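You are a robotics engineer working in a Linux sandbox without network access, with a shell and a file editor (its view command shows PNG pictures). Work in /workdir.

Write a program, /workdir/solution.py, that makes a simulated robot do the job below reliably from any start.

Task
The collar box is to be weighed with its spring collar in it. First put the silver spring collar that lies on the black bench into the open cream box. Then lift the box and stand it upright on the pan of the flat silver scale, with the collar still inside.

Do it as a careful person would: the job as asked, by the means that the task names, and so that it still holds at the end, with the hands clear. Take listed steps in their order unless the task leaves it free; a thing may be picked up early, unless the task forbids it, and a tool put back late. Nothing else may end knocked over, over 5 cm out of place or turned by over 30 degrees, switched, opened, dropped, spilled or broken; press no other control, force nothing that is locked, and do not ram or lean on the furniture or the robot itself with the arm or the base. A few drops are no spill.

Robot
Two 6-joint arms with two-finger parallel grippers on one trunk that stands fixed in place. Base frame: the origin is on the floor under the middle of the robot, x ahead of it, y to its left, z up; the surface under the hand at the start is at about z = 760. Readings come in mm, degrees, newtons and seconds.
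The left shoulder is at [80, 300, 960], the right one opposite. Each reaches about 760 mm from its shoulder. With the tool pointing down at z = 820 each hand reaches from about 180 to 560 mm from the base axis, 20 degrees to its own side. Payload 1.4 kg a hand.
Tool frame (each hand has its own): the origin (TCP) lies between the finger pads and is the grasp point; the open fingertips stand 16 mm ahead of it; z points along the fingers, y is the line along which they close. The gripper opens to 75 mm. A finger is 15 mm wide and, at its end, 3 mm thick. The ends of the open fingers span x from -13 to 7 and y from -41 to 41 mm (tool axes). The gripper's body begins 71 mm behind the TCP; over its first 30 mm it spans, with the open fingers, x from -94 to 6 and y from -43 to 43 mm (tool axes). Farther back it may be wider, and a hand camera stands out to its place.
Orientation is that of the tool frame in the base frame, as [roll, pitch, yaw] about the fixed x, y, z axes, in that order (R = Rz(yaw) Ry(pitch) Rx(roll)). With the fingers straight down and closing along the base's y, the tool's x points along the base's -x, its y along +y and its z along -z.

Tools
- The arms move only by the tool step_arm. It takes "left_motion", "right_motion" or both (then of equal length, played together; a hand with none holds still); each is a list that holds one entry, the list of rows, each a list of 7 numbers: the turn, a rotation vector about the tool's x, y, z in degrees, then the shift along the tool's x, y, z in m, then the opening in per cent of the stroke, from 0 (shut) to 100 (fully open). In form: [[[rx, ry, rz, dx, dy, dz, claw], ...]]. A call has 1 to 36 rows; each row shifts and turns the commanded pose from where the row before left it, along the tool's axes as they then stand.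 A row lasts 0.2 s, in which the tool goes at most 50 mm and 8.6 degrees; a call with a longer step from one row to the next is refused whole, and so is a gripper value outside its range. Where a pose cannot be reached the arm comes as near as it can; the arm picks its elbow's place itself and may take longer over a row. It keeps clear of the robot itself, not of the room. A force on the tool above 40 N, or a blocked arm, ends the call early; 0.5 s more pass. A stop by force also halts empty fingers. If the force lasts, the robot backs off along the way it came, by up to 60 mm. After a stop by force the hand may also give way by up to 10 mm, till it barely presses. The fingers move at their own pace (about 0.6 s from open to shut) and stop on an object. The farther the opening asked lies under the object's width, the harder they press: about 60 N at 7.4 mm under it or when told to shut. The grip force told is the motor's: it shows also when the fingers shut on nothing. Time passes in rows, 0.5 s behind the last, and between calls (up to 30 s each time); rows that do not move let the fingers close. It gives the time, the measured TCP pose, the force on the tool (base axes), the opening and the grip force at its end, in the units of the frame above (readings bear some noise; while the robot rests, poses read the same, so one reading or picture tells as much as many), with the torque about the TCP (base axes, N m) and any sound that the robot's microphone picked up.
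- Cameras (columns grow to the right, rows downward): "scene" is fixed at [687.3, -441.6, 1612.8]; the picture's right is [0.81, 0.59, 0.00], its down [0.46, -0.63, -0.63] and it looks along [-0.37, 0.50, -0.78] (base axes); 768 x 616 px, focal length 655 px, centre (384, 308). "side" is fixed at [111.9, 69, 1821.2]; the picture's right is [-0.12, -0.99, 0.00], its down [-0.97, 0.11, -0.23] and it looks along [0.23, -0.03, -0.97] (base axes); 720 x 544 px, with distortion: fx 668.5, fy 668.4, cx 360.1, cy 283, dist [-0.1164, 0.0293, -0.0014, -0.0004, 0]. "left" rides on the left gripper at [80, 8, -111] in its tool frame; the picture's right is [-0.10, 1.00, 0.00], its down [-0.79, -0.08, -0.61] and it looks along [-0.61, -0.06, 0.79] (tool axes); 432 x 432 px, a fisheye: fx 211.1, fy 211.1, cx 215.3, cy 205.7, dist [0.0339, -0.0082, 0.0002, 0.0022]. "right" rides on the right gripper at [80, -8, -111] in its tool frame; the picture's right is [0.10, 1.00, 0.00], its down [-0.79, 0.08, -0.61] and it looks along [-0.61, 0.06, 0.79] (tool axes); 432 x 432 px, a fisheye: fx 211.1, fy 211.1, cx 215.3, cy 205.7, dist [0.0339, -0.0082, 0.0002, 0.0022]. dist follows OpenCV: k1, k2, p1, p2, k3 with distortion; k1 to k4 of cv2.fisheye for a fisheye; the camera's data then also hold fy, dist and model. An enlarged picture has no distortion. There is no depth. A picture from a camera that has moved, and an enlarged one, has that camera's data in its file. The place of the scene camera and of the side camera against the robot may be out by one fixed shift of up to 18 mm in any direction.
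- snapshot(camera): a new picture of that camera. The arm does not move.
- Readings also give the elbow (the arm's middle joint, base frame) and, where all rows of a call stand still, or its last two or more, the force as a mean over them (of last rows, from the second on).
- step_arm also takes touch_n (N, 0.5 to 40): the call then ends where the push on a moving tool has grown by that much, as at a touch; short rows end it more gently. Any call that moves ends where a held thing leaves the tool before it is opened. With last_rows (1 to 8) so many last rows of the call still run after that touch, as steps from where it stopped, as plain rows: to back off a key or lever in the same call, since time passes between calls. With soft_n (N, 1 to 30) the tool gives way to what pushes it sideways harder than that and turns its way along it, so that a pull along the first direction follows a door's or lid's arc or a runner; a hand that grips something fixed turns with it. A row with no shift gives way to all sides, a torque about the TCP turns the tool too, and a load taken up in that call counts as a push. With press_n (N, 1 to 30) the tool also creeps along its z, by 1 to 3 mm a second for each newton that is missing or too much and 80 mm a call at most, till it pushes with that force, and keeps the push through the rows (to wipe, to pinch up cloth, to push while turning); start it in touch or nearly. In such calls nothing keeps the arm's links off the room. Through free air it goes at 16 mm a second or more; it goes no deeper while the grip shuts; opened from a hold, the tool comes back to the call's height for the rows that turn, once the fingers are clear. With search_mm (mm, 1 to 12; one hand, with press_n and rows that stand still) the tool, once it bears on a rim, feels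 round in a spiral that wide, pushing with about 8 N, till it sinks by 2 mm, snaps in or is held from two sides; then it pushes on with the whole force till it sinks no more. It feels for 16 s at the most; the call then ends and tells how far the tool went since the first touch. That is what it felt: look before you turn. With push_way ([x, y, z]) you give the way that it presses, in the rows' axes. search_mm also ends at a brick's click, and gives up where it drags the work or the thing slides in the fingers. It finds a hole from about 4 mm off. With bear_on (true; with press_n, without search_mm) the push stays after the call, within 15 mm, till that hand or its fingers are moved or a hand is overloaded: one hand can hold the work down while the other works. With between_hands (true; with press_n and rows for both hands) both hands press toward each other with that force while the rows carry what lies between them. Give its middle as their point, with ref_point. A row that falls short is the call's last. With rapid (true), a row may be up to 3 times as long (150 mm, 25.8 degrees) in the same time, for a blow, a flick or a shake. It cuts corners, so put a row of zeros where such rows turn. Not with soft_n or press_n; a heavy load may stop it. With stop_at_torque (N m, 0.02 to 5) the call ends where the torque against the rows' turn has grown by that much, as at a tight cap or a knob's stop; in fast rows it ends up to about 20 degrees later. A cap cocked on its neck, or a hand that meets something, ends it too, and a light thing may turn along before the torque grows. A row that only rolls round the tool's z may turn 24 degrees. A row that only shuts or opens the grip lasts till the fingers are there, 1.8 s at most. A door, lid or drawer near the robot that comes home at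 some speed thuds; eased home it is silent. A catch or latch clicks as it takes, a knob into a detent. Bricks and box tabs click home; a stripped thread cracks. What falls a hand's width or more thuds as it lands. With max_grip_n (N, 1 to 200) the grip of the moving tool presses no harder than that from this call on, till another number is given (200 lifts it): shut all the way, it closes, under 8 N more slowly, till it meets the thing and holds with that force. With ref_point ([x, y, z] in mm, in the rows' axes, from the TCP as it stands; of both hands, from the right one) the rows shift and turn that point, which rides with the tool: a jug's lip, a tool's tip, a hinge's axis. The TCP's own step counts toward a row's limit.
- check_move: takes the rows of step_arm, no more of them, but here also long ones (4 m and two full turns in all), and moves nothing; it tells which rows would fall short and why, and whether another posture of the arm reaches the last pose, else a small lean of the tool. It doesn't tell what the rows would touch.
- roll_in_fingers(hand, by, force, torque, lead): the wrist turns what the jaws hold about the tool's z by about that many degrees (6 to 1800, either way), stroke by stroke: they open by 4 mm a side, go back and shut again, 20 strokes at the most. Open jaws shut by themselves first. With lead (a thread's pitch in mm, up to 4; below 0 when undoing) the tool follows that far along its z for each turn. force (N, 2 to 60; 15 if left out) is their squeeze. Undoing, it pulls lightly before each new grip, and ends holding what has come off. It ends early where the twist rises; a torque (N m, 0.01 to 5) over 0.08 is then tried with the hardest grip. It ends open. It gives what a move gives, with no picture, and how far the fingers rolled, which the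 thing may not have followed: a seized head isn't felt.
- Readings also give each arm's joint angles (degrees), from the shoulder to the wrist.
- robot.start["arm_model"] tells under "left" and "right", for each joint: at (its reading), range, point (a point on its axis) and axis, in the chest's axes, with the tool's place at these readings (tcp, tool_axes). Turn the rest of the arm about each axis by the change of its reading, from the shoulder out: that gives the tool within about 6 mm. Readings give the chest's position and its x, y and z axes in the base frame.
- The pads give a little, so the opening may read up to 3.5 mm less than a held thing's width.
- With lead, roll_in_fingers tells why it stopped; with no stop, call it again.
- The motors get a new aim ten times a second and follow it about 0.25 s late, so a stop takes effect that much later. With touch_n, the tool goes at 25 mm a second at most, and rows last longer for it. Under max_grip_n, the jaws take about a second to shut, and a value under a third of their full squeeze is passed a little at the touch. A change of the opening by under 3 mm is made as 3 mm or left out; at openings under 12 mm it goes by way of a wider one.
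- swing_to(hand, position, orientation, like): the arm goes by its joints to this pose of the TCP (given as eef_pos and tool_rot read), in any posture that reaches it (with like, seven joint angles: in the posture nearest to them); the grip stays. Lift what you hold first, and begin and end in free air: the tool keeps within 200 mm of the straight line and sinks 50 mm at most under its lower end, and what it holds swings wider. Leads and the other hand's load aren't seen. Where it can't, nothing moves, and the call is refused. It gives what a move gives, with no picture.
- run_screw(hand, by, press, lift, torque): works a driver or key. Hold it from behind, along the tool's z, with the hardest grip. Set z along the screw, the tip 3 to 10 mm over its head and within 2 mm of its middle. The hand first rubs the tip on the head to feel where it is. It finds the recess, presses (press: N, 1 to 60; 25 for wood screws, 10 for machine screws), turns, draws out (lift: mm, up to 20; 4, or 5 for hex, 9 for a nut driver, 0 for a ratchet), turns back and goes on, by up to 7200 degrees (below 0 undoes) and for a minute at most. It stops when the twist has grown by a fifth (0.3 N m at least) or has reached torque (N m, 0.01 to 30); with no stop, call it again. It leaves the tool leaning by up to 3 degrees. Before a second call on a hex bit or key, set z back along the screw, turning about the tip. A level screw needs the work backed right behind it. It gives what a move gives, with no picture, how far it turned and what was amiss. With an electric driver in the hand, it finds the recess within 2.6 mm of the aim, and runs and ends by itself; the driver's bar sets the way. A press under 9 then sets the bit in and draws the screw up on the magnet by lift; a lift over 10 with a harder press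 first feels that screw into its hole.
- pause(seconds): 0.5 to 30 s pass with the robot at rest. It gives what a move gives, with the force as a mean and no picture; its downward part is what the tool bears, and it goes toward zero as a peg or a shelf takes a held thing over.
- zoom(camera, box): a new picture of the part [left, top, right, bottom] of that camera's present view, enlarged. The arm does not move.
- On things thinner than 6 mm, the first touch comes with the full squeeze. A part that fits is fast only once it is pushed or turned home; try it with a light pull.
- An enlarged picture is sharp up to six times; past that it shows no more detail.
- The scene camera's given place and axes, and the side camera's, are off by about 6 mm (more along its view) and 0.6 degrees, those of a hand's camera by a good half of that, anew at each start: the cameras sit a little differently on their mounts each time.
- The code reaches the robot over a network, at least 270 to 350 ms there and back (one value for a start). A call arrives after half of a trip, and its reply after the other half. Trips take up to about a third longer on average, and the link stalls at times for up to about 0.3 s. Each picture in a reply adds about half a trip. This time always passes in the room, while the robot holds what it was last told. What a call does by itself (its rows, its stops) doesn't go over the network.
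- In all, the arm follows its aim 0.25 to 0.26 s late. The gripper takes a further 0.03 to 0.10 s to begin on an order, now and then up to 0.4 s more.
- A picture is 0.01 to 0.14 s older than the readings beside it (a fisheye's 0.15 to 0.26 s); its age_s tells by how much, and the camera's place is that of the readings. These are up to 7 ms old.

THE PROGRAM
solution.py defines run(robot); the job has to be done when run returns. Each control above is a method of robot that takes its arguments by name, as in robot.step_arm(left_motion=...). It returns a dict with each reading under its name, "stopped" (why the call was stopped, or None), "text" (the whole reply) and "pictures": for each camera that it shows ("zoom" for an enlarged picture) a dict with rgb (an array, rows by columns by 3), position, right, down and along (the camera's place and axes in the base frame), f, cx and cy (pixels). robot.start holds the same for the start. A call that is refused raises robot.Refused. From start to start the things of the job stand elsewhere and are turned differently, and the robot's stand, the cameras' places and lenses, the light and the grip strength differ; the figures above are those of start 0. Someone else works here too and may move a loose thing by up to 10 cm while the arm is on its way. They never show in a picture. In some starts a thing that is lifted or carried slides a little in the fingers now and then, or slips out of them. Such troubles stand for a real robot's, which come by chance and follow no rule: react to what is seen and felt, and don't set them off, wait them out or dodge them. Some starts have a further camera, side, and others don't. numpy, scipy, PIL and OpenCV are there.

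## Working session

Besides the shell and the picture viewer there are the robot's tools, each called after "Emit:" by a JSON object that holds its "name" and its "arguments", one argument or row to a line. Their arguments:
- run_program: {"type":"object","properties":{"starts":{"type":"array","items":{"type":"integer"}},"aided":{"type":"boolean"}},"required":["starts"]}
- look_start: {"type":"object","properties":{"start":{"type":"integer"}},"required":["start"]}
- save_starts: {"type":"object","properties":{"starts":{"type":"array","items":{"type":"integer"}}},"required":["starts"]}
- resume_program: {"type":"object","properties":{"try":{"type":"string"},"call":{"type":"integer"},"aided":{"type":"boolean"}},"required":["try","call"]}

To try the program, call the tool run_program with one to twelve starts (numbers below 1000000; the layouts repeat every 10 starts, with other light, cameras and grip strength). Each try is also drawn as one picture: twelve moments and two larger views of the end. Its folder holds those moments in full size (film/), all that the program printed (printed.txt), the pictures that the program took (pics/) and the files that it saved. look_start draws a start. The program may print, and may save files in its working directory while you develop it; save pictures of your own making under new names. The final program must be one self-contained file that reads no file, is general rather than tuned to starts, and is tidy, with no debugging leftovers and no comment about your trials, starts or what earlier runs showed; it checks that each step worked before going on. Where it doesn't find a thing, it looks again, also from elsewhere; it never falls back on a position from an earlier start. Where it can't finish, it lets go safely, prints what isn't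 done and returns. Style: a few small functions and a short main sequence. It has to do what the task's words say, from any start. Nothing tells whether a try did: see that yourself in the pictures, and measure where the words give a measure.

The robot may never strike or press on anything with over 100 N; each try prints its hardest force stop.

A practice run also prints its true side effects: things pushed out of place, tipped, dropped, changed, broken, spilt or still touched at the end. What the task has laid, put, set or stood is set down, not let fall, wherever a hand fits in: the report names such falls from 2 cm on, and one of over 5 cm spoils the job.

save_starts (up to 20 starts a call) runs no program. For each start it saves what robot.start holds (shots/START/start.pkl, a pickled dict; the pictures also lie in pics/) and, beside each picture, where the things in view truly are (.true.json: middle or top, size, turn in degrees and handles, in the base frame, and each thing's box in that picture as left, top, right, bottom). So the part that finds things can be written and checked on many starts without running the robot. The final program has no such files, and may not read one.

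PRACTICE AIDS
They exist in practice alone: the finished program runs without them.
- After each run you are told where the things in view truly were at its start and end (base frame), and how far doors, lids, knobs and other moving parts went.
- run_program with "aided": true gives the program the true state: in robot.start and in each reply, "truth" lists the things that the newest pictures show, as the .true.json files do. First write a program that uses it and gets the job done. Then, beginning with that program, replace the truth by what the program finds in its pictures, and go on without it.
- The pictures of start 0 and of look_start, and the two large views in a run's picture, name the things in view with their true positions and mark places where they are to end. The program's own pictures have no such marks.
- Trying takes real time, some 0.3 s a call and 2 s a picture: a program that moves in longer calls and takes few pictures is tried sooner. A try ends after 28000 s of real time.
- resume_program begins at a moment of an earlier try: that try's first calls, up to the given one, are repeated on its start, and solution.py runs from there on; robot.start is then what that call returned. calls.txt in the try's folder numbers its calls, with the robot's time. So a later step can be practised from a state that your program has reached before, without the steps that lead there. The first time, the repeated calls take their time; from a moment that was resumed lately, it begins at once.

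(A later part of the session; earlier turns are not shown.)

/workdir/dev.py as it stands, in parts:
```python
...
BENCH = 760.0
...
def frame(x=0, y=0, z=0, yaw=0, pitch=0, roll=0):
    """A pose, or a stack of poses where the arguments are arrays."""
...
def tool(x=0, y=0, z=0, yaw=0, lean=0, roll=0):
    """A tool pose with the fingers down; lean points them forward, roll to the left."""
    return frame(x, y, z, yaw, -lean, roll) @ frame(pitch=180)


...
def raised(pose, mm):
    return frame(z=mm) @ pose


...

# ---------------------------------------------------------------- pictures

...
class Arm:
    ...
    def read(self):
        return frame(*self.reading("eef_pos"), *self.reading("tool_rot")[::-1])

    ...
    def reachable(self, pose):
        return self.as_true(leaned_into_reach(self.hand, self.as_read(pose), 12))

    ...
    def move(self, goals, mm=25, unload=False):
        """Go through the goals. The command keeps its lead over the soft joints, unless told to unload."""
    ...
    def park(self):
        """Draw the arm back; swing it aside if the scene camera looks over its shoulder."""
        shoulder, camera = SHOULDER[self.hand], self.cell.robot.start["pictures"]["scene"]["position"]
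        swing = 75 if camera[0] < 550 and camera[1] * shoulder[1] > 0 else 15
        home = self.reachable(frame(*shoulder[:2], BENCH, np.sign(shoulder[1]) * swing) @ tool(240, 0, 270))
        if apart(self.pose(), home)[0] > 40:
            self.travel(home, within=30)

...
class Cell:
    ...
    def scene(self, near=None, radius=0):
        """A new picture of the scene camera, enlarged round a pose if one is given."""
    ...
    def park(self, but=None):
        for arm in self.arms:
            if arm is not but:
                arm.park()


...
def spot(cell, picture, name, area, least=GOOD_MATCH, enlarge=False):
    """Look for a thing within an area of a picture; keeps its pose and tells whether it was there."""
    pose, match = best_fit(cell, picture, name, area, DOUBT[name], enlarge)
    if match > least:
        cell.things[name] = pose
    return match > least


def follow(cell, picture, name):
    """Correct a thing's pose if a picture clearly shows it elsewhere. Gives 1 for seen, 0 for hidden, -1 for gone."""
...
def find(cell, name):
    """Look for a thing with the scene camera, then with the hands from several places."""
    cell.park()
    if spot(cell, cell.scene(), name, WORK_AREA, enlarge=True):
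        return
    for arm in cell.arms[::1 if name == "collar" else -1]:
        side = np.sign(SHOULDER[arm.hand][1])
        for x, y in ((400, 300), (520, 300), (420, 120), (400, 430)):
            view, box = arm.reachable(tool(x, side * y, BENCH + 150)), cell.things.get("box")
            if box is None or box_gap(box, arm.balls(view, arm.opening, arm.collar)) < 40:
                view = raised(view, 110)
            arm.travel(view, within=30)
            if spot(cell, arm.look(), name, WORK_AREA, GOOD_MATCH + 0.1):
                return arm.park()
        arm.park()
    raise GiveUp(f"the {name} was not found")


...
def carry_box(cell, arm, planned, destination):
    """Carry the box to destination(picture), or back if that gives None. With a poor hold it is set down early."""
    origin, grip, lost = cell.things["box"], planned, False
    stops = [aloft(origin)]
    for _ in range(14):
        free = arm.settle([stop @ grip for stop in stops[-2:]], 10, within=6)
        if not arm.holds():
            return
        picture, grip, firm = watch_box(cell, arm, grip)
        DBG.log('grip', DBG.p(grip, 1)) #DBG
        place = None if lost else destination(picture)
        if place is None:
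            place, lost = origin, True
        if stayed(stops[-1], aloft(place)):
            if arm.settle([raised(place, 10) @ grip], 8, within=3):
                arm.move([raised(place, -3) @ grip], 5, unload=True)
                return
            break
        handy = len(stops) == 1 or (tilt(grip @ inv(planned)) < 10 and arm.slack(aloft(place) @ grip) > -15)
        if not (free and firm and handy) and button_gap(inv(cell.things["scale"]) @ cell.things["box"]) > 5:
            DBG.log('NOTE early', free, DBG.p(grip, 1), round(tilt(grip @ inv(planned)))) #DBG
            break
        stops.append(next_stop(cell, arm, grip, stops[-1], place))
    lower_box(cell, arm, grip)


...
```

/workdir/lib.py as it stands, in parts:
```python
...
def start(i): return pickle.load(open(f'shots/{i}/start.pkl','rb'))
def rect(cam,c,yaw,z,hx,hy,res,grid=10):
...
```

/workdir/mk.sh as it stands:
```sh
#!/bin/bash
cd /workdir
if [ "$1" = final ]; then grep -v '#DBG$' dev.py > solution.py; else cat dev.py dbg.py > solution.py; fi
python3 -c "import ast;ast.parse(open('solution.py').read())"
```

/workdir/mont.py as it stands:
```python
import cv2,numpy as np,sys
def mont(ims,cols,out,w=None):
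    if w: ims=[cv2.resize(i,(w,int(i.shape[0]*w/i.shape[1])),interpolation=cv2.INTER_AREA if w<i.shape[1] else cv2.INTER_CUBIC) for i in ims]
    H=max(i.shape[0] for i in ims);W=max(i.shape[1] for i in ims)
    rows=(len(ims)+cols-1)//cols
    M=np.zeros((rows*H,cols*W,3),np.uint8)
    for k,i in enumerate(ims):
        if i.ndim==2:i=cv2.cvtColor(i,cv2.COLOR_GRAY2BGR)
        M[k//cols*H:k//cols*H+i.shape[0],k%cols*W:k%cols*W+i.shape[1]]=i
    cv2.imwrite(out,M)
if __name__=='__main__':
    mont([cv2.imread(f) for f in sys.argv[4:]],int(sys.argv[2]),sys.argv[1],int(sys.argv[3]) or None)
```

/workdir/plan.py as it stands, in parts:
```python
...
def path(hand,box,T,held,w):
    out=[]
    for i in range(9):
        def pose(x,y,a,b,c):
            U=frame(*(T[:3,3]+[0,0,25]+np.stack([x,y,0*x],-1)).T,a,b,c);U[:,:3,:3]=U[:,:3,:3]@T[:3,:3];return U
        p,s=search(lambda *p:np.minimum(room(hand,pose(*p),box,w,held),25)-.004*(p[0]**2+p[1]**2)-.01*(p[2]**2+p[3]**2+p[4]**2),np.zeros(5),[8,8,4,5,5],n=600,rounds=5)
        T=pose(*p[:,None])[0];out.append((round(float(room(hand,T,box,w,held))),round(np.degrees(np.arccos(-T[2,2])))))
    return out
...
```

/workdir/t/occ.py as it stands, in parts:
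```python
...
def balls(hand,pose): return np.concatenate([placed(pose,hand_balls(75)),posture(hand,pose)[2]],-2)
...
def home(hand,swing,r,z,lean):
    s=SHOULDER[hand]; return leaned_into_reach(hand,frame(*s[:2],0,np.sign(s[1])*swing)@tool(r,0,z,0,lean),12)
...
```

View /workdir/v/a.png

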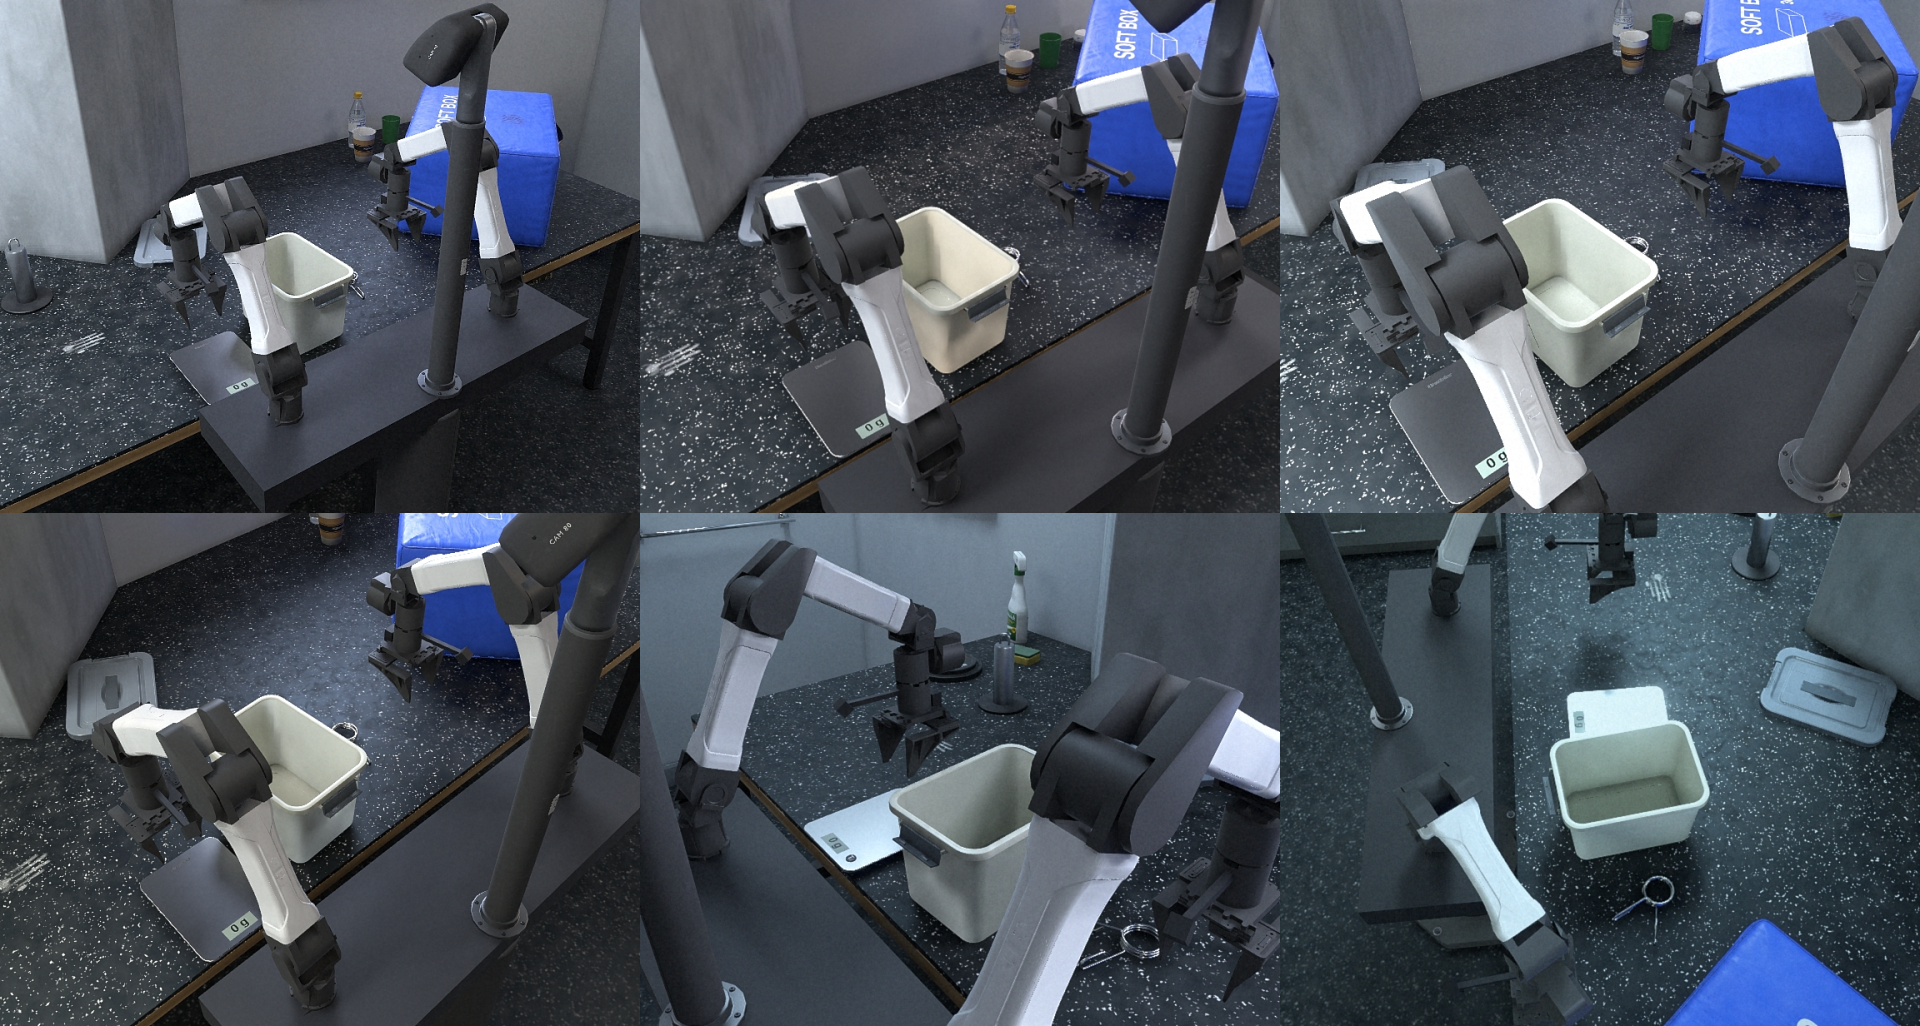

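```bash
cd /workdir && python3 - <<'E'
import sys,glob,json,numpy as np
from lib import truth
for k in range(10):
    seen={}
    for f in glob.glob(f'shots/*{k}/pics/*.true.json')+glob.glob(f'shots/{k}/pics/*.true.json'):
        d=json.load(open(f))
        items=d if isinstance(d,list) else d.get('things',d)
        for t in items:
            if isinstance(t,dict) and 'centre' in t: seen.setdefault(t['name'],t)
    print(k,'; '.join('%s c%s s%s y%s'%(n,t['centre'],t.get('size'),t.get('yaw')) for n,t in seen.items() if t.get('size') and t['size'][2]>150 and 'A-marked' not in n and abs(t['centre'][1])<1100 and t['centre'][0]<900))
E
```

```text
0 
1 
2 
3 
4 
5 
6 
7 
8 
9 
```

```bash
cd /workdir && python3 - <<'E'
import json
d=json.load(open('shots/760/pics/000_scene.true.json'))
print(json.dumps(d)[:2500])
E
cat lib.py
```

```text
{"time_s": 0.0, "things": [{"name": "spring collar", "centre": [459.0, -160.0, 771.0], "size": [126.0, 78.0, 23.0], "yaw": 142.0, "tilt": 0, "foot_top_z": [759.0, 783.0], "box": [418, 330, 438, 360]}, {"name": "A-marked box", "centre": [412.0, 56.0, 848.0], "size": [283.0, 196.0, 177.0], "yaw": -176.0, "tilt": 0, "foot_top_z": [760.0, 937.0], "box": [289, 279, 425, 426]}, {"name": "kitchen scale pan", "top": [364.0, 290.0, 778.0], "size": [146.0, 140.0], "yaw": -90.0}, {"name": "kitchen scale", "centre": [346.0, 290.0, 769.0], "size": [170.0, 220.0, 18.0], "yaw": -90.0, "tilt": 0, "foot_top_z": [760.0, 778.0], "box": [203, 398, 311, 487]}, {"name": "kitchen scale tare button", "centre": [260.0, 235.0, 779.0], "handles": [[260.0, 235.0, 781.0]], "moves": "slides", "axis": [0.0, 0.0, -1.0], "now": -0.0, "shut_open": [0.0, 2.0]}, {"name": "collar grip", "centre": [482.0, -161.0, 775.0], "handles": [[450.0, -96.0, 771.0]], "moves": "turns",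 "axis": [0.0, 0.0, 1.0], "pivot": [487.0, -172.0, 774.0], "now": -0.0, "shut_open": [0.0, 40.0], "box": [418, 326, 430, 340]}, {"name": "A-marked box front latch", "centre": [552.0, 65.0, 911.0], "handles": [[551.0, 65.0, 901.0]], "moves": "turns", "axis": [-0.06, 1.0, 0.0], "pivot": [550.0, 65.0, 922.0], "now": 165.0, "shut_open": [0.0, 165.0]}, {"name": "A-marked box rear latch", "centre": [272.0, 47.0, 911.0], "handles": [[273.0, 47.0, 901.0]], "moves": "turns", "axis": [0.06, -1.0, 0.0], "pivot": [274.0, 47.0, 922.0], "now": 165.0, "shut_open": [0.0, 165.0], "box": [376, 343, 412, 369]}, {"name": "grey latch tongue", "centre": [562.0, 66.0, 904.0], "moves": "turns", "axis": [-0.06, 1.0, 0.0], "pivot": [556.0, 65.0, 902.0], "now": 0.0, "shut_open": [0.0, 20.0]}, {"name": "grey latch tongue", "centre": [262.0, 46.0, 904.0], "moves": "turns", "axis": [0.06, -1.0, 0.0], "pivot": [268.0, 47.0, 902.0], "now": 0.0, "shut_open": [0.0, 20.0], "box": [378, 353, 417, 371]}]}
import numpy as np,cv2,pickle,json,glob
from mont import mont
def project(cam,pts):
    d=np.asarray(pts,float)-cam['position']
    x,y,z=d@cam['right'],d@cam['down'],d@cam['along']
    k=cam.get('dist')
    if cam.get('model')=='fisheye':
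        r=np.hypot(x,y)+1e-9;t=np.arctan2(r,z);t2=t*t
        s=t*(1+t2*(k[0]+t2*(k[1]+t2*(k[2]+t2*k[3]))))/r
        u,v=x*s,y*s
    else:
        u,v=x/z,y/z
        if k is not None:
            r2=u*u+v*v;s=1+r2*(k[0]+r2*(k[1]+r2*k[4]))
            u,v=u*s+2*k[2]*u*v+k[3]*(r2+2*u*u),v*s+k[2]*(r2+2*v*v)+2*k[3]*u*v
    return np.stack([cam['cx']+cam['f']*u,cam['cy']+cam.get('fy',cam['f'])*v],-1)
def truth(i):
    T={}
    for f in glob.glob(f'shots/{i}/pics/*.true.json'):
        for t in json.load(open(f))['things']:
            T[t['name']+('_top' if 'top' in t else '')]=t
    return T
def start(i): return pickle.load(open(f'shots/{i}/start.pkl','rb'))
def rect(cam,c,yaw,z,hx,hy,res,grid=10):
    u,v=np.meshgrid(np.arange(-hx,hx+1e-6,res),np.arange(hy,-hy-1e-6,-res))
    a=np.radians(yaw)
    P=np.stack([c[0]+u*np.cos(a)-v*np.sin(a),c[1]+u*np.sin(a)+v*np.cos(a),u*0+z],-1)
    m=project(cam,P).astype(np.float32)
    im=cv2.remap(cam['rgb'][:,:,::-1],m,None,cv2.INTER_CUBIC)
    if grid:
        for g in range(-(hx//grid)*grid,hx+1,grid):
            for h in range(-(hy//grid)*grid,hy+1,grid):
                cv2.circle(im,(int((g+hx)/res),int((hy-h)/res)),2 if g%50==0 and h%50==0 else 1,(0,0,255) if g==0 or h==0 else (0,200,0),-1)
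    return im
```

```bash
cd /workdir && python3 - <<'E'
from lib import *
ims=[]
for k in (760,708,725,729):
    cam=start(k)['pictures']['scene']
    for z in (760,1060):
        im=rect(cam,(450,-600),90,z,450,450,2,100)
        cv2.putText(im,f'{k} z{z}',(5,20),0,.7,(0,255,255),2); ims.append(im)
cv2.imwrite('v/a.png',np.vstack([np.hstack(ims[0::2]),np.hstack(ims[1::2])]))
E
```

```text
(no output)
```

View /workdir/v/a.png

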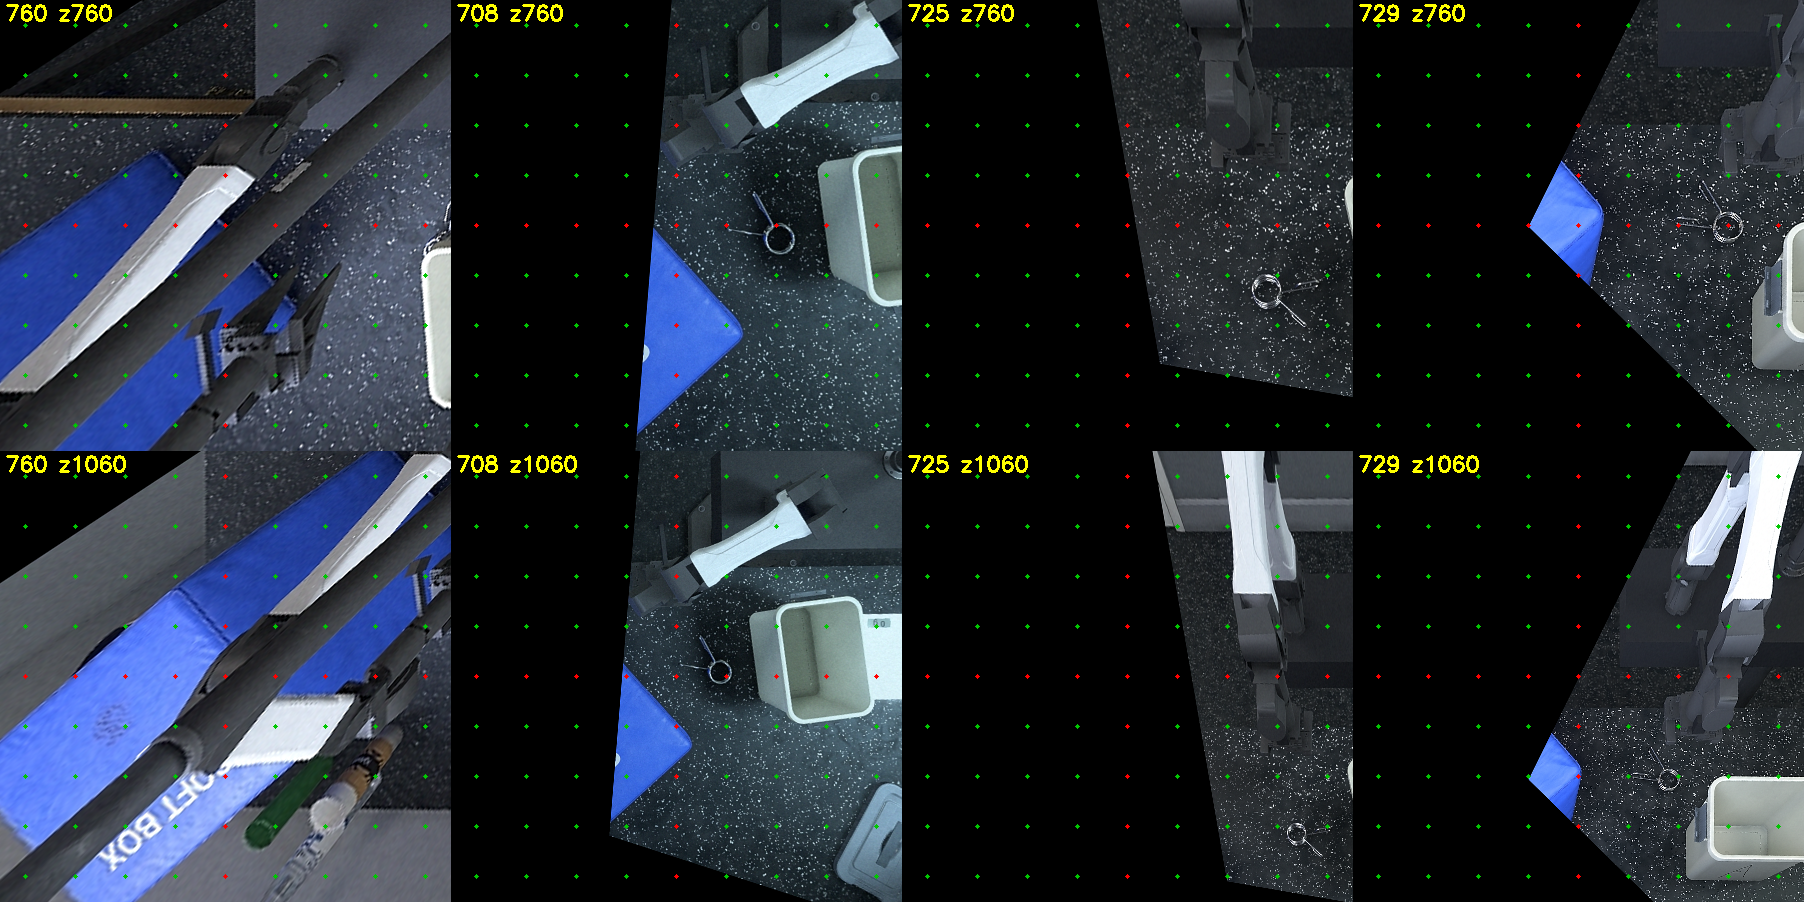

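```bash
cd /workdir && sed -i 's/^  C=.*/  C=[(75,240,1030,0),(75,300,1030,0),(75,340,1030,0),(80,320,1030,0),(80,340,1030,0),(85,340,1030,0),(80,380,1030,0),(90,340,1030,0)]/' t/occ.py && python3 t/occ.py && python3 - <<'E'
import sys; sys.path.insert(0,'t')
from occ import *
for c in [(75,240,1030,0),(75,300,1030,0),(75,340,1030,0),(80,340,1030,0),(80,380,1030,0)]:
    p=home('right',*c); B=balls('right',p)
    low=B[B[:,2]-B[:,3]<1075]
    print(c,np.round(p[:3,2],2),'max x of low parts',round((low[:,0]+low[:,3]).max()),'min y',round((B[:,1]-B[:,3]).min()))
from lib import start
print([ (j['range']) for j in start(0)['arm_model']['right']['joints']] if 'joints' in start(0)['arm_model']['right'] else start(0)['arm_model']['right'])
E
```

```text
[((75, 240, 1030, 0), 14), ((75, 300, 1030, 0), 13), ((75, 340, 1030, 0), 12), ((80, 320, 1030, 0), 13), ((80, 340, 1030, 0), 12), ((85, 340, 1030, 0), 12), ((80, 380, 1030, 0), 11), ((90, 340, 1030, 0), 12)]
 760 [-789  834 1792] 5320 | 4520 | 3530 | 4630 | 3530 | 3630 | 1530 | 3630
 730 [-434  596 1719] 5740 | 3750 | 0660 | 1760 | 0660 | 0760 | 0680 | 0760
  20 [-419  701 2239] 1460 | 0460 | 0470 | 0470 | 0470 | 0370 | 0360 | 0370
 100 [-367  552 1816] 3770 | 0670 | 0590 | 0580 | 0590 | 0590 | 0470 | 0590
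 720 [-310  621 1816] 4650 | 1660 | 0680 | 1670 | 0680 | 0590 | 0490 | 0590
  10 [-169 -723 1782] 3007 | 1006 | 0005 | 1002 | 0002 | 0000 | 0002 | 0000
 750 [-157  445 1548] 5960 | 1890 | 0680 | 0790 | 0580 | 0580 | 0460 | 0580
 500 [-120 -538 1422] 9540 | 6008 | 3009 | 5009 | 3009 | 4009 | 0009 | 4009
  35 [  40 -528 1958] 0000 | 0000 | 0000 | 0000 | 0000 | 0000 | 0000 | 0000
 288 [  94 -840 2060] 0000 | 0000 | 0000 | 0000 | 0000 | 0000 | 0000 | 0000
 455 [ 106 -719 1866] 0000 | 0000 | 0000 | 0000 | 0000 | 0000 | 0000 | 0000
 755 [ 127 -694 1896] 0000 | 0000 | 0000 | 0000 | 0000 | 0000 | 0000 | 0000
 608 [ 131 -644 1766] 0000 | 0000 | 0000 | 0000 | 0000 | 0000 | 0000 | 0000
   5 [ 145 -924 2255] 0000 | 0000 | 0000 | 0000 | 0000 | 0000 | 0000 | 0000
 105 [ 200 -177 2138] 0000 | 0000 | 0000 | 0000 | 0000 | 0000 | 0000 | 0000
 707 [ 270 -646 1600] 0000 | 0000 | 0000 | 0000 | 0000 | 0000 | 0000 | 0000
 708 [ 322 -906 2050] 0000 | 0000 | 0000 | 0000 | 0000 | 0000 | 0000 | 0000
 118 [ 440 -729 1748] 0000 | 0000 | 0000 | 0000 | 0000 | 0000 | 0000 | 0000
 555 [ 498 -710 1488] 0000 | 0000 | 0000 | 0000 | 0000 | 0000 | 0000 | 0000
 139 [ 548 -768 1455] 0000 | 0000 | 0000 | 0000 | 0000 | 0000 | 0000 | 0000
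(75, 240, 1030, 0) [ 0.02 -0.08 -1.  ] max x of low parts 181 min y -672
(75, 300, 1030, 0) [ 0.03 -0.1  -0.99] max x of low parts 197 min y -727
(75, 340, 1030, 0) [ 0.04 -0.13 -0.99] max x of low parts 207 min y -759
(80, 340, 1030, 0) [ 0.02 -0.14 -0.99] max x of low parts 176 min y -768
(80, 380, 1030, 0) [ 0.03 -0.19 -0.98] max x of low parts 183 min y -798
{'at': [-0.03, 26.79, 0.0, 93.3, 59.84, 90.47, -0.28], 'range': [[-148.0, 173.0], [-88.0, 118.0], [0.0, 0.0], [2.0, 175.0], [-88.0, 88.0], [2.0, 178.0], [-118.0, 118.0]], 'point': [[60.0, -300.0, -40.9], [80.0, -300.0, 0.0], [80.0, -300.0, 0.0], [199.0, -300.1, 235.7], [441.1, -300.2, 164.7], [480.7, -300.2, 90.8], [441.2, -300.5, 55.4]], 'axis': [[0.0, 0.0, 1.0], [0.0006, 1.0, 0.0], [0.0, 0.0, 0.0], [0.0006, 1.0, 0.0], [0.0006, 1.0, 0.0], [-1.0, 0.0006, -0.0013], [0.0013, -0.0083, -1.0]], 'slides': [False, False, False, False, False, False, False], 'tcp': [397.4, -301.8, -75.6], 'tool_axes': [[-1.0, -0.0042, -0.0013], [-0.0042, 1.0, -0.0083], [0.0013, -0.0083, -1.0]]}
```

```bash
cd /workdir && cp t/dev_v11.py dev.py && python3 - <<'E'
s=open('dev.py').read()
def rep(old,new):
    global s
    assert s.count(old)==1,old
    s=s.replace(old,new)
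rep('''        swing = 75 if camera[0] < 550 and camera[1] * shoulder[1] > 0 else 15
        home = self.reachable(frame(*shoulder[:2], BENCH, np.sign(shoulder[1]) * swing) @ tool(240, 0, 270))
''','''        swing, radius = (80, 370) if camera[0] < 550 and camera[1] * shoulder[1] > 0 else (15, 240)
        home = self.reachable(frame(*shoulder[:2], BENCH, np.sign(shoulder[1]) * swing) @ tool(radius, 0, 270))
''')
rep('''    """Look for a thing with the scene camera, then with the hands from several places."""
    cell.park()
    if spot(''','''    """Look for a thing with the scene camera, first where it stood, then with the hands from several places."""
    cell.park()
    known = cell.things.get(name)
    if known is not None and known[2, 3] < BENCH + 30 and follow(cell, cell.scene(known, 300), name) > 0:
        return
    if spot(''')
rep('''                arm.move([raised(place, -3) @ grip], 5, unload=True)
''','''                arm.move([raised(place, -3) @ grip], 5, unload=True)
                cell.things["box"] = place
''')
open('dev.py','w').write(s)
E
diff t/dev_v11.py dev.py; ./mk.sh dev; python3 ts.py 0 40
```

```text
529,530c529,530
<         swing = 75 if camera[0] < 550 and camera[1] * shoulder[1] > 0 else 15
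<         home = self.reachable(frame(*shoulder[:2], BENCH, np.sign(shoulder[1]) * swing) @ tool(240, 0, 270))
---
>         swing, radius = (80, 370) if camera[0] < 550 and camera[1] * shoulder[1] > 0 else (15, 240)
>         home = self.reachable(frame(*shoulder[:2], BENCH, np.sign(shoulder[1]) * swing) @ tool(radius, 0, 270))
671c671
<     """Look for a thing with the scene camera, then with the hands from several places."""
---
>     """Look for a thing with the scene camera, first where it stood, then with the hands from several places."""
672a673,675
>     known = cell.things.get(name)
>     if known is not None and known[2, 3] < BENCH + 30 and follow(cell, cell.scene(known, 300), name) > 0:
>         return
1010a1014
>                 cell.things["box"] = place
40 done
```

Emit:
{"name": "run_program", "arguments": {
  "starts": [500,760,730,750,720,100,10,708],
  "aided": true
}}

```text
start 500: the program ran to its end; ended at 163 s after 81 calls; force stops 0; side effects: none; picture: runs/026_start500/film.png
truly, at the start (base frame, mm): spring collar middle [459.0, -160.0, 771.0], turned 142.0 degrees; A-marked box middle [412.0, 56.0, 848.0], turned -176.0 degrees; kitchen scale pan top [364.0, 290.0, 778.0], turned -90.0 degrees; kitchen scale middle [346.0, 290.0, 769.0], turned -90.0 degrees; kitchen scale tare button middle [260.0, 235.0, 779.0], slid to -0.0 (shut 0.0, open 2.0); collar grip middle [482.0, -161.0, 775.0], turned to -0.0 degrees (shut 0.0, open 40.0); A-marked box front latch middle [552.0, 65.0, 911.0], turned to 165.0 degrees (shut 0.0, open 165.0); A-marked box rear latch middle [272.0, 47.0, 911.0], turned to 165.0 degrees (shut 0.0, open 165.0); grey latch tongue middle [562.0, 66.0, 904.0], turned to 0.0 degrees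 (shut 0.0, open 20.0); grey latch tongue middle [262.0, 46.0, 904.0], turned to 0.0 degrees (shut 0.0, open 20.0)
truly, at the end (base frame, mm): spring collar middle [358.0, 258.0, 792.0], turned 131.0 degrees; A-marked box top [366.0, 293.0, 781.0], turned 143.0 degrees; A-marked box middle [366.0, 293.0, 866.0], turned 143.0 degrees; kitchen scale pan top [364.0, 290.0, 778.0], turned -90.0 degrees; grey latch tongue middle [245.0, 383.0, 922.0], turned to 0.0 degrees (shut 0.0, open 20.0); A-marked box front latch middle [479.0, 209.0, 929.0], turned to 165.0 degrees (shut 0.0, open 165.0); grey latch tongue middle [486.0, 203.0, 922.0], turned to 0.0 degrees (shut 0.0, open 20.0); collar grip middle [381.0, 253.0, 796.0], turned to -0.0 degrees (shut 0.0, open 40.0); kitchen scale middle [346.0, 290.0, 769.0], turned -90.0 degrees; kitchen scale tare button middle [260.0, 235.0, 779.0], slid to -0.0 (shut 0.0, open 2.0)
truly, parts that move: kitchen scale tare button slides from 0 (shut) to 2 (open) mm: -0 at the start, -0 to -0 on the way, -0 at the end; collar grip turns from 0 (shut) to 40 (open) degrees: -0 at the start, -0 to 2.5 on the way, -0 at the end; A-marked box front latch turns from 0 (shut) to 165 (open) degrees: 165 at the start, 165 to 165 on the way, 165 at the end; A-marked box rear latch turns from 0 (shut) to 165 (open) degrees: 165 at the start, 165 to 165 on the way, 165 at the end; grey latch tongue turns from 0 (shut) to 20 (open) degrees: 0 at the start, 0 to 0 on the way, 0 at the end; grey latch tongue turns from 0 (shut) to 20 (open) degrees: 0 at the start, 0 to 0 on the way, 0 at the end; grey latch tongue turns from 0 (shut) to 20 (open) degrees: 0 at the start, 0 to 0 on the way, 0 at the end; grey latch tongue turns from 0 (shut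) to 20 (open) degrees: 0 at the start, 0 to 0 on the way, 0 at the end

start 760: the program ran to its end; ended at 332 s after 174 calls; force stops 0; side effects: none; picture: runs/026_start760/film.png
truly, at the start (base frame, mm): spring collar middle [459.0, -160.0, 771.0], turned 142.0 degrees; A-marked box middle [412.0, 56.0, 848.0], turned -176.0 degrees; kitchen scale pan top [364.0, 290.0, 778.0], turned -90.0 degrees; kitchen scale middle [346.0, 290.0, 769.0], turned -90.0 degrees; kitchen scale tare button middle [260.0, 235.0, 779.0], slid to -0.0 (shut 0.0, open 2.0); collar grip middle [482.0, -161.0, 775.0], turned to -0.0 degrees (shut 0.0, open 40.0); A-marked box front latch middle [552.0, 65.0, 911.0], turned to 165.0 degrees (shut 0.0, open 165.0); A-marked box rear latch middle [272.0, 47.0, 911.0], turned to 165.0 degrees (shut 0.0, open 165.0); grey latch tongue middle [562.0, 66.0, 904.0], turned to 0.0 degrees (shut 0.0, open 20.0); grey latch tongue middle [262.0, 46.0, 904.0], turned to 0.0 degrees (shut 0.0, open 20.0)
truly, at the end (base frame, mm): spring collar middle [390.0, 267.0, 792.0], turned 146.0 degrees; A-marked box top [372.0, 286.0, 781.0], turned 144.0 degrees; A-marked box middle [372.0, 286.0, 866.0], turned 144.0 degrees; kitchen scale pan top [364.0, 290.0, 778.0], turned -90.0 degrees; grey latch tongue middle [251.0, 376.0, 922.0], turned to 0.0 degrees (shut 0.0, open 20.0); A-marked box rear latch middle [259.0, 370.0, 929.0], turned to 165.0 degrees (shut 0.0, open 165.0)
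truly, parts that move: kitchen scale tare button slides from 0 (shut) to 2 (open) mm: -0 at the start, -0 to -0 on the way, -0 at the end; collar grip turns from 0 (shut) to 40 (open) degrees: -0 at the start, -0 to 3.1 on the way, -0 at the end; A-marked box front latch turns from 0 (shut) to 165 (open) degrees: 165 at the start, 165 to 165 on the way, 165 at the end; A-marked box rear latch turns from 0 (shut) to 165 (open) degrees: 165 at the start, 165 to 165 on the way, 165 at the end; grey latch tongue turns from 0 (shut) to 20 (open) degrees: 0 at the start, 0 to 0 on the way, 0 at the end; grey latch tongue turns from 0 (shut) to 20 (open) degrees: 0 at the start, 0 to 0 on the way, 0 at the end; grey latch tongue turns from 0 (shut) to 20 (open) degrees: 0 at the start, 0 to 0 on the way, 0 at the end; grey latch tongue turns from 0 (shut) to 20 (open) degrees: 0 at the start, 0 to 0 on the way, 0 at the end

start 730: the program ran to its end; ended at 171 s after 87 calls; force stops 0; side effects: none; picture: runs/026_start730/film.png
truly, at the start (base frame, mm): spring collar middle [459.0, -160.0, 771.0], turned 142.0 degrees; A-marked box middle [412.0, 56.0, 848.0], turned -176.0 degrees; kitchen scale pan top [364.0, 290.0, 778.0], turned -90.0 degrees; kitchen scale middle [346.0, 290.0, 769.0], turned -90.0 degrees; kitchen scale tare button middle [260.0, 235.0, 779.0], slid to -0.0 (shut 0.0, open 2.0); collar grip middle [482.0, -161.0, 775.0], turned to -0.0 degrees (shut 0.0, open 40.0); A-marked box front latch middle [552.0, 65.0, 911.0], turned to 165.0 degrees (shut 0.0, open 165.0); A-marked box rear latch middle [272.0, 47.0, 911.0], turned to 165.0 degrees (shut 0.0, open 165.0); grey latch tongue middle [562.0, 66.0, 904.0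], turned to 0.0 degrees (shut 0.0, open 20.0); grey latch tongue middle [262.0, 46.0, 904.0], turned to 0.0 degrees (shut 0.0, open 20.0)
truly, at the end (base frame, mm): spring collar middle [384.0, 265.0, 792.0], turned 146.0 degrees; A-marked box top [366.0, 290.0, 781.0], turned 145.0 degrees; A-marked box middle [366.0, 290.0, 866.0], turned 145.0 degrees; kitchen scale pan top [364.0, 290.0, 778.0], turned -90.0 degrees; grey latch tongue middle [242.0, 375.0, 922.0], turned to 0.0 degrees (shut 0.0, open 20.0)
truly, parts that move: kitchen scale tare button slides from 0 (shut) to 2 (open) mm: -0 at the start, -0 to -0 on the way, -0 at the end; collar grip turns from 0 (shut) to 40 (open) degrees: -0 at the start, -0 to 3.2 on the way, -0 at the end; A-marked box front latch turns from 0 (shut) to 165 (open) degrees: 165 at the start, 165 to 165 on the way, 165 at the end; A-marked box rear latch turns from 0 (shut) to 165 (open) degrees: 165 at the start, 165 to 165 on the way, 165 at the end; grey latch tongue turns from 0 (shut) to 20 (open) degrees: 0 at the start, 0 to 0 on the way, 0 at the end; grey latch tongue turns from 0 (shut) to 20 (open) degrees: 0 at the start, 0 to 0 on the way, 0 at the end; grey latch tongue turns from 0 (shut) to 20 (open) degrees: 0 at the start, 0 to 0 on the way, 0 at the end; grey latch tongue turns from 0 (shut) to 20 (open) degrees: 0 at the start, 0 to 0 on the way, 0 at the end

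start 750: the program ran to its end; ended at 164 s after 84 calls; force stops 0; side effects: none; picture: runs/026_start750/film.png
truly, at the start (base frame, mm): spring collar middle [459.0, -160.0, 771.0], turned 142.0 degrees; A-marked box middle [412.0, 56.0, 848.0], turned -176.0 degrees; kitchen scale pan top [364.0, 290.0, 778.0], turned -90.0 degrees; kitchen scale middle [346.0, 290.0, 769.0], turned -90.0 degrees; kitchen scale tare button middle [260.0, 235.0, 779.0], slid to -0.0 (shut 0.0, open 2.0); collar grip middle [482.0, -161.0, 775.0], turned to -0.0 degrees (shut 0.0, open 40.0); A-marked box front latch middle [552.0, 65.0, 911.0], turned to 165.0 degrees (shut 0.0, open 165.0); A-marked box rear latch middle [272.0, 47.0, 911.0], turned to 165.0 degrees (shut 0.0, open 165.0); grey latch tongue middle [562.0, 66.0, 904.0], turned to 0.0 degrees (shut 0.0, open 20.0); grey latch tongue middle [262.0, 46.0, 904.0], turned to 0.0 degrees (shut 0.0, open 20.0)
truly, at the end (base frame, mm): spring collar middle [391.0, 282.0, 792.0], turned 143.0 degrees; A-marked box top [369.0, 302.0, 781.0], turned 143.0 degrees; A-marked box middle [369.0, 302.0, 866.0], turned 143.0 degrees; kitchen scale pan top [364.0, 290.0, 778.0], turned -90.0 degrees
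truly, parts that move: kitchen scale tare button slides from 0 (shut) to 2 (open) mm: -0 at the start, -0 to -0 on the way, -0 at the end; collar grip turns from 0 (shut) to 40 (open) degrees: -0 at the start, -0 to 3 on the way, -0 at the end; A-marked box front latch turns from 0 (shut) to 165 (open) degrees: 165 at the start, 165 to 165 on the way, 165 at the end; A-marked box rear latch turns from 0 (shut) to 165 (open) degrees: 165 at the start, 165 to 165 on the way, 165 at the end; grey latch tongue turns from 0 (shut) to 20 (open) degrees: 0 at the start, 0 to 0 on the way, 0 at the end; grey latch tongue turns from 0 (shut) to 20 (open) degrees: 0 at the start, 0 to 0 on the way, 0 at the end; grey latch tongue turns from 0 (shut) to 20 (open) degrees: 0 at the start, 0 to 0 on the way, 0 at the end; grey latch tongue turns from 0 (shut) to 20 (open) degrees: 0 at the start, 0 to 0 on the way, 0 at the end

start 720: the program ran to its end; ended at 180 s after 91 calls; force stops 0; side effects: none; picture: runs/026_start720/film.png
truly, at the start (base frame, mm): spring collar middle [459.0, -160.0, 771.0], turned 142.0 degrees; A-marked box middle [412.0, 56.0, 848.0], turned -176.0 degrees; kitchen scale pan top [364.0, 290.0, 778.0], turned -90.0 degrees; kitchen scale middle [346.0, 290.0, 769.0], turned -90.0 degrees; kitchen scale tare button middle [260.0, 235.0, 779.0], slid to -0.0 (shut 0.0, open 2.0); collar grip middle [482.0, -161.0, 775.0], turned to -0.0 degrees (shut 0.0, open 40.0); A-marked box front latch middle [552.0, 65.0, 911.0], turned to 165.0 degrees (shut 0.0, open 165.0); A-marked box rear latch middle [272.0, 47.0, 911.0], turned to 165.0 degrees (shut 0.0, open 165.0); grey latch tongue middle [562.0, 66.0, 904.0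], turned to 0.0 degrees (shut 0.0, open 20.0); grey latch tongue middle [262.0, 46.0, 904.0], turned to 0.0 degrees (shut 0.0, open 20.0)
truly, at the end (base frame, mm): spring collar middle [374.0, 289.0, 792.0], turned 141.0 degrees; A-marked box top [367.0, 300.0, 781.0], turned 143.0 degrees; A-marked box middle [367.0, 300.0, 866.0], turned 143.0 degrees; kitchen scale pan top [364.0, 290.0, 778.0], turned -90.0 degrees; grey latch tongue middle [246.0, 389.0, 922.0], turned to 0.0 degrees (shut 0.0, open 20.0)
truly, parts that move: kitchen scale tare button slides from 0 (shut) to 2 (open) mm: -0 at the start, -0 to -0 on the way, -0 at the end; collar grip turns from 0 (shut) to 40 (open) degrees: -0 at the start, -0 to 2.7 on the way, -0 at the end; A-marked box front latch turns from 0 (shut) to 165 (open) degrees: 165 at the start, 165 to 165 on the way, 165 at the end; A-marked box rear latch turns from 0 (shut) to 165 (open) degrees: 165 at the start, 165 to 165 on the way, 165 at the end; grey latch tongue turns from 0 (shut) to 20 (open) degrees: 0 at the start, 0 to 0 on the way, 0 at the end; grey latch tongue turns from 0 (shut) to 20 (open) degrees: 0 at the start, 0 to 0 on the way, 0 at the end; grey latch tongue turns from 0 (shut) to 20 (open) degrees: 0 at the start, 0 to 0 on the way, 0 at the end; grey latch tongue turns from 0 (shut) to 20 (open) degrees: 0 at the start, 0 to 0 on the way, 0 at the end

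start 100: the program ran to its end; ended at 166 s after 86 calls; force stops 0; side effects: none; picture: runs/026_start100/film.png
truly, at the start (base frame, mm): spring collar middle [459.0, -160.0, 771.0], turned 142.0 degrees; A-marked box middle [412.0, 56.0, 848.0], turned -176.0 degrees; kitchen scale pan top [364.0, 290.0, 778.0], turned -90.0 degrees; kitchen scale middle [346.0, 290.0, 769.0], turned -90.0 degrees; kitchen scale tare button middle [260.0, 235.0, 779.0], slid to -0.0 (shut 0.0, open 2.0); collar grip middle [482.0, -161.0, 775.0], turned to -0.0 degrees (shut 0.0, open 40.0); A-marked box front latch middle [552.0, 65.0, 911.0], turned to 165.0 degrees (shut 0.0, open 165.0); A-marked box rear latch middle [272.0, 47.0, 911.0], turned to 165.0 degrees (shut 0.0, open 165.0); grey latch tongue middle [562.0, 66.0, 904.0], turned to 0.0 degrees (shut 0.0, open 20.0); grey latch tongue middle [262.0, 46.0, 904.0], turned to 0.0 degrees (shut 0.0, open 20.0)
truly, at the end (base frame, mm): spring collar middle [389.0, 272.0, 792.0], turned 141.0 degrees; A-marked box top [369.0, 292.0, 781.0], turned 143.0 degrees; A-marked box middle [369.0, 292.0, 866.0], turned 143.0 degrees; kitchen scale pan top [364.0, 290.0, 778.0], turned -90.0 degrees
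truly, parts that move: kitchen scale tare button slides from 0 (shut) to 2 (open) mm: -0 at the start, -0 to -0 on the way, -0 at the end; collar grip turns from 0 (shut) to 40 (open) degrees: -0 at the start, -0 to 2.4 on the way, -0 at the end; A-marked box front latch turns from 0 (shut) to 165 (open) degrees: 165 at the start, 165 to 165 on the way, 165 at the end; A-marked box rear latch turns from 0 (shut) to 165 (open) degrees: 165 at the start, 165 to 165 on the way, 165 at the end; grey latch tongue turns from 0 (shut) to 20 (open) degrees: 0 at the start, 0 to 0 on the way, 0 at the end; grey latch tongue turns from 0 (shut) to 20 (open) degrees: 0 at the start, 0 to 0 on the way, 0 at the end; grey latch tongue turns from 0 (shut) to 20 (open) degrees: 0 at the start, 0 to 0 on the way, 0 at the end; grey latch tongue turns from 0 (shut) to 20 (open) degrees: 0 at the start, 0 to 0 on the way, 0 at the end

start 10: the program ran to its end; ended at 149 s after 79 calls; force stops 0; side effects: none; picture: runs/026_start10/film.png
truly, at the start (base frame, mm): spring collar middle [459.0, -160.0, 771.0], turned 142.0 degrees; A-marked box middle [412.0, 56.0, 848.0], turned -176.0 degrees; kitchen scale pan top [364.0, 290.0, 778.0], turned -90.0 degrees; kitchen scale middle [346.0, 290.0, 769.0], turned -90.0 degrees; kitchen scale tare button middle [260.0, 235.0, 779.0], slid to -0.0 (shut 0.0, open 2.0); collar grip middle [482.0, -161.0, 775.0], turned to -0.0 degrees (shut 0.0, open 40.0); A-marked box front latch middle [552.0, 65.0, 911.0], turned to 165.0 degrees (shut 0.0, open 165.0); A-marked box rear latch middle [272.0, 47.0, 911.0], turned to 165.0 degrees (shut 0.0, open 165.0); grey latch tongue middle [562.0, 66.0, 904.0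], turned to 0.0 degrees (shut 0.0, open 20.0); grey latch tongue middle [262.0, 46.0, 904.0], turned to 0.0 degrees (shut 0.0, open 20.0)
truly, at the end (base frame, mm): spring collar middle [389.0, 276.0, 792.0], turned 142.0 degrees; A-marked box top [368.0, 297.0, 781.0], turned 144.0 degrees; A-marked box middle [368.0, 297.0, 866.0], turned 144.0 degrees; kitchen scale pan top [364.0, 290.0, 778.0], turned -90.0 degrees; A-marked box rear latch middle [254.0, 380.0, 929.0], turned to 165.0 degrees (shut 0.0, open 165.0); grey latch tongue middle [246.0, 385.0, 922.0], turned to 0.0 degrees (shut 0.0, open 20.0); A-marked box front latch middle [482.0, 214.0, 929.0], turned to 165.0 degrees (shut 0.0, open 165.0); grey latch tongue middle [490.0, 209.0, 922.0], turned to 0.0 degrees (shut 0.0, open 20.0); kitchen scale middle [346.0, 290.0, 769.0], turned -90.0 degrees; collar grip middle [413.0, 275.0, 796.0], turned to -0.0 degrees (shut 0.0, open 40.0); kitchen scale tare button middle [260.0, 235.0, 779.0], slid to -0.0 (shut 0.0, open 2.0)
truly, parts that move: kitchen scale tare button slides from 0 (shut) to 2 (open) mm: -0 at the start, -0 to -0 on the way, -0 at the end; collar grip turns from 0 (shut) to 40 (open) degrees: -0 at the start, -0 to 2.6 on the way, -0 at the end; A-marked box front latch turns from 0 (shut) to 165 (open) degrees: 165 at the start, 165 to 165 on the way, 165 at the end; A-marked box rear latch turns from 0 (shut) to 165 (open) degrees: 165 at the start, 165 to 165 on the way, 165 at the end; grey latch tongue turns from 0 (shut) to 20 (open) degrees: 0 at the start, 0 to 0 on the way, 0 at the end; grey latch tongue turns from 0 (shut) to 20 (open) degrees: 0 at the start, 0 to 0 on the way, 0 at the end; grey latch tongue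 turns from 0 (shut) to 20 (open) degrees: 0 at the start, 0 to 0 on the way, 0 at the end; grey latch tongue turns from 0 (shut) to 20 (open) degrees: 0 at the start, 0 to 0 on the way, 0 at the end

start 708: the program ran to its end; ended at 196 s after 94 calls; force stops 0; side effects: none; picture: runs/026_start708/film.png
truly, at the start (base frame, mm): spring collar middle [450.0, -442.0, 771.0], turned -127.0 degrees; A-marked box top [422.0, -238.0, 763.0], turned -173.0 degrees; A-marked box middle [422.0, -238.0, 848.0], turned -173.0 degrees; kitchen scale pan top [448.0, -2.0, 778.0], turned -90.0 degrees; kitchen scale middle [430.0, -2.0, 769.0], turned -90.0 degrees; collar grip middle [451.0, -418.0, 775.0], turned to -0.0 degrees (shut 0.0, open 40.0); grey latch tongue middle [273.0, -256.0, 904.0], turned to 0.0 degrees (shut 0.0, open 20.0); A-marked box rear latch middle [282.0, -254.0, 911.0], turned to 165.0 degrees (shut 0.0, open 165.0); kitchen scale tare button middle [344.0, -57.0, 779.0], slid to -0.0 (shut 0.0, open 2.0)
truly, at the end (base frame, mm): spring collar middle [505.0, -4.0, 792.0], turned 159.0 degrees; A-marked box top [448.0, 1.0, 781.0], turned 144.0 degrees; A-marked box middle [448.0, 1.0, 866.0], turned 144.0 degrees; kitchen scale pan top [448.0, -2.0, 778.0], turned -90.0 degrees; grey latch tongue middle [326.0, 89.0, 922.0], turned to 0.0 degrees (shut 0.0, open 20.0); A-marked box rear latch middle [334.0, 83.0, 929.0], turned to 165.0 degrees (shut 0.0, open 165.0)
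truly, parts that move: collar grip turns from 0 (shut) to 40 (open) degrees: -0 at the start, -0 to 3.2 on the way, -0 at the end; grey latch tongue turns from 0 (shut) to 20 (open) degrees: 0 at the start, 0 to 0 on the way, 0 at the end; A-marked box rear latch turns from 0 (shut) to 165 (open) degrees: 165 at the start, 165 to 165 on the way, 165 at the end; kitchen scale tare button slides from 0 (shut) to 2 (open) mm: -0 at the start, -0 to -0 on the way, -0 at the end; grey latch tongue turns from 0 (shut) to 20 (open) degrees: 0 at the start, 0 to 0 on the way, 0 at the end; A-marked box front latch turns from 0 (shut) to 165 (open) degrees: 165 at the start, 165 to 165 on the way, 165 at the end; grey latch tongue turns from 0 (shut) to 20 (open) degrees: 0 at the start, 0 to 0 on the way, 0 at the end; grey latch tongue turns from 0 (shut) to 20 (open) degrees: 0 at the start, 0 to 0 on the way, 0 at the end
```

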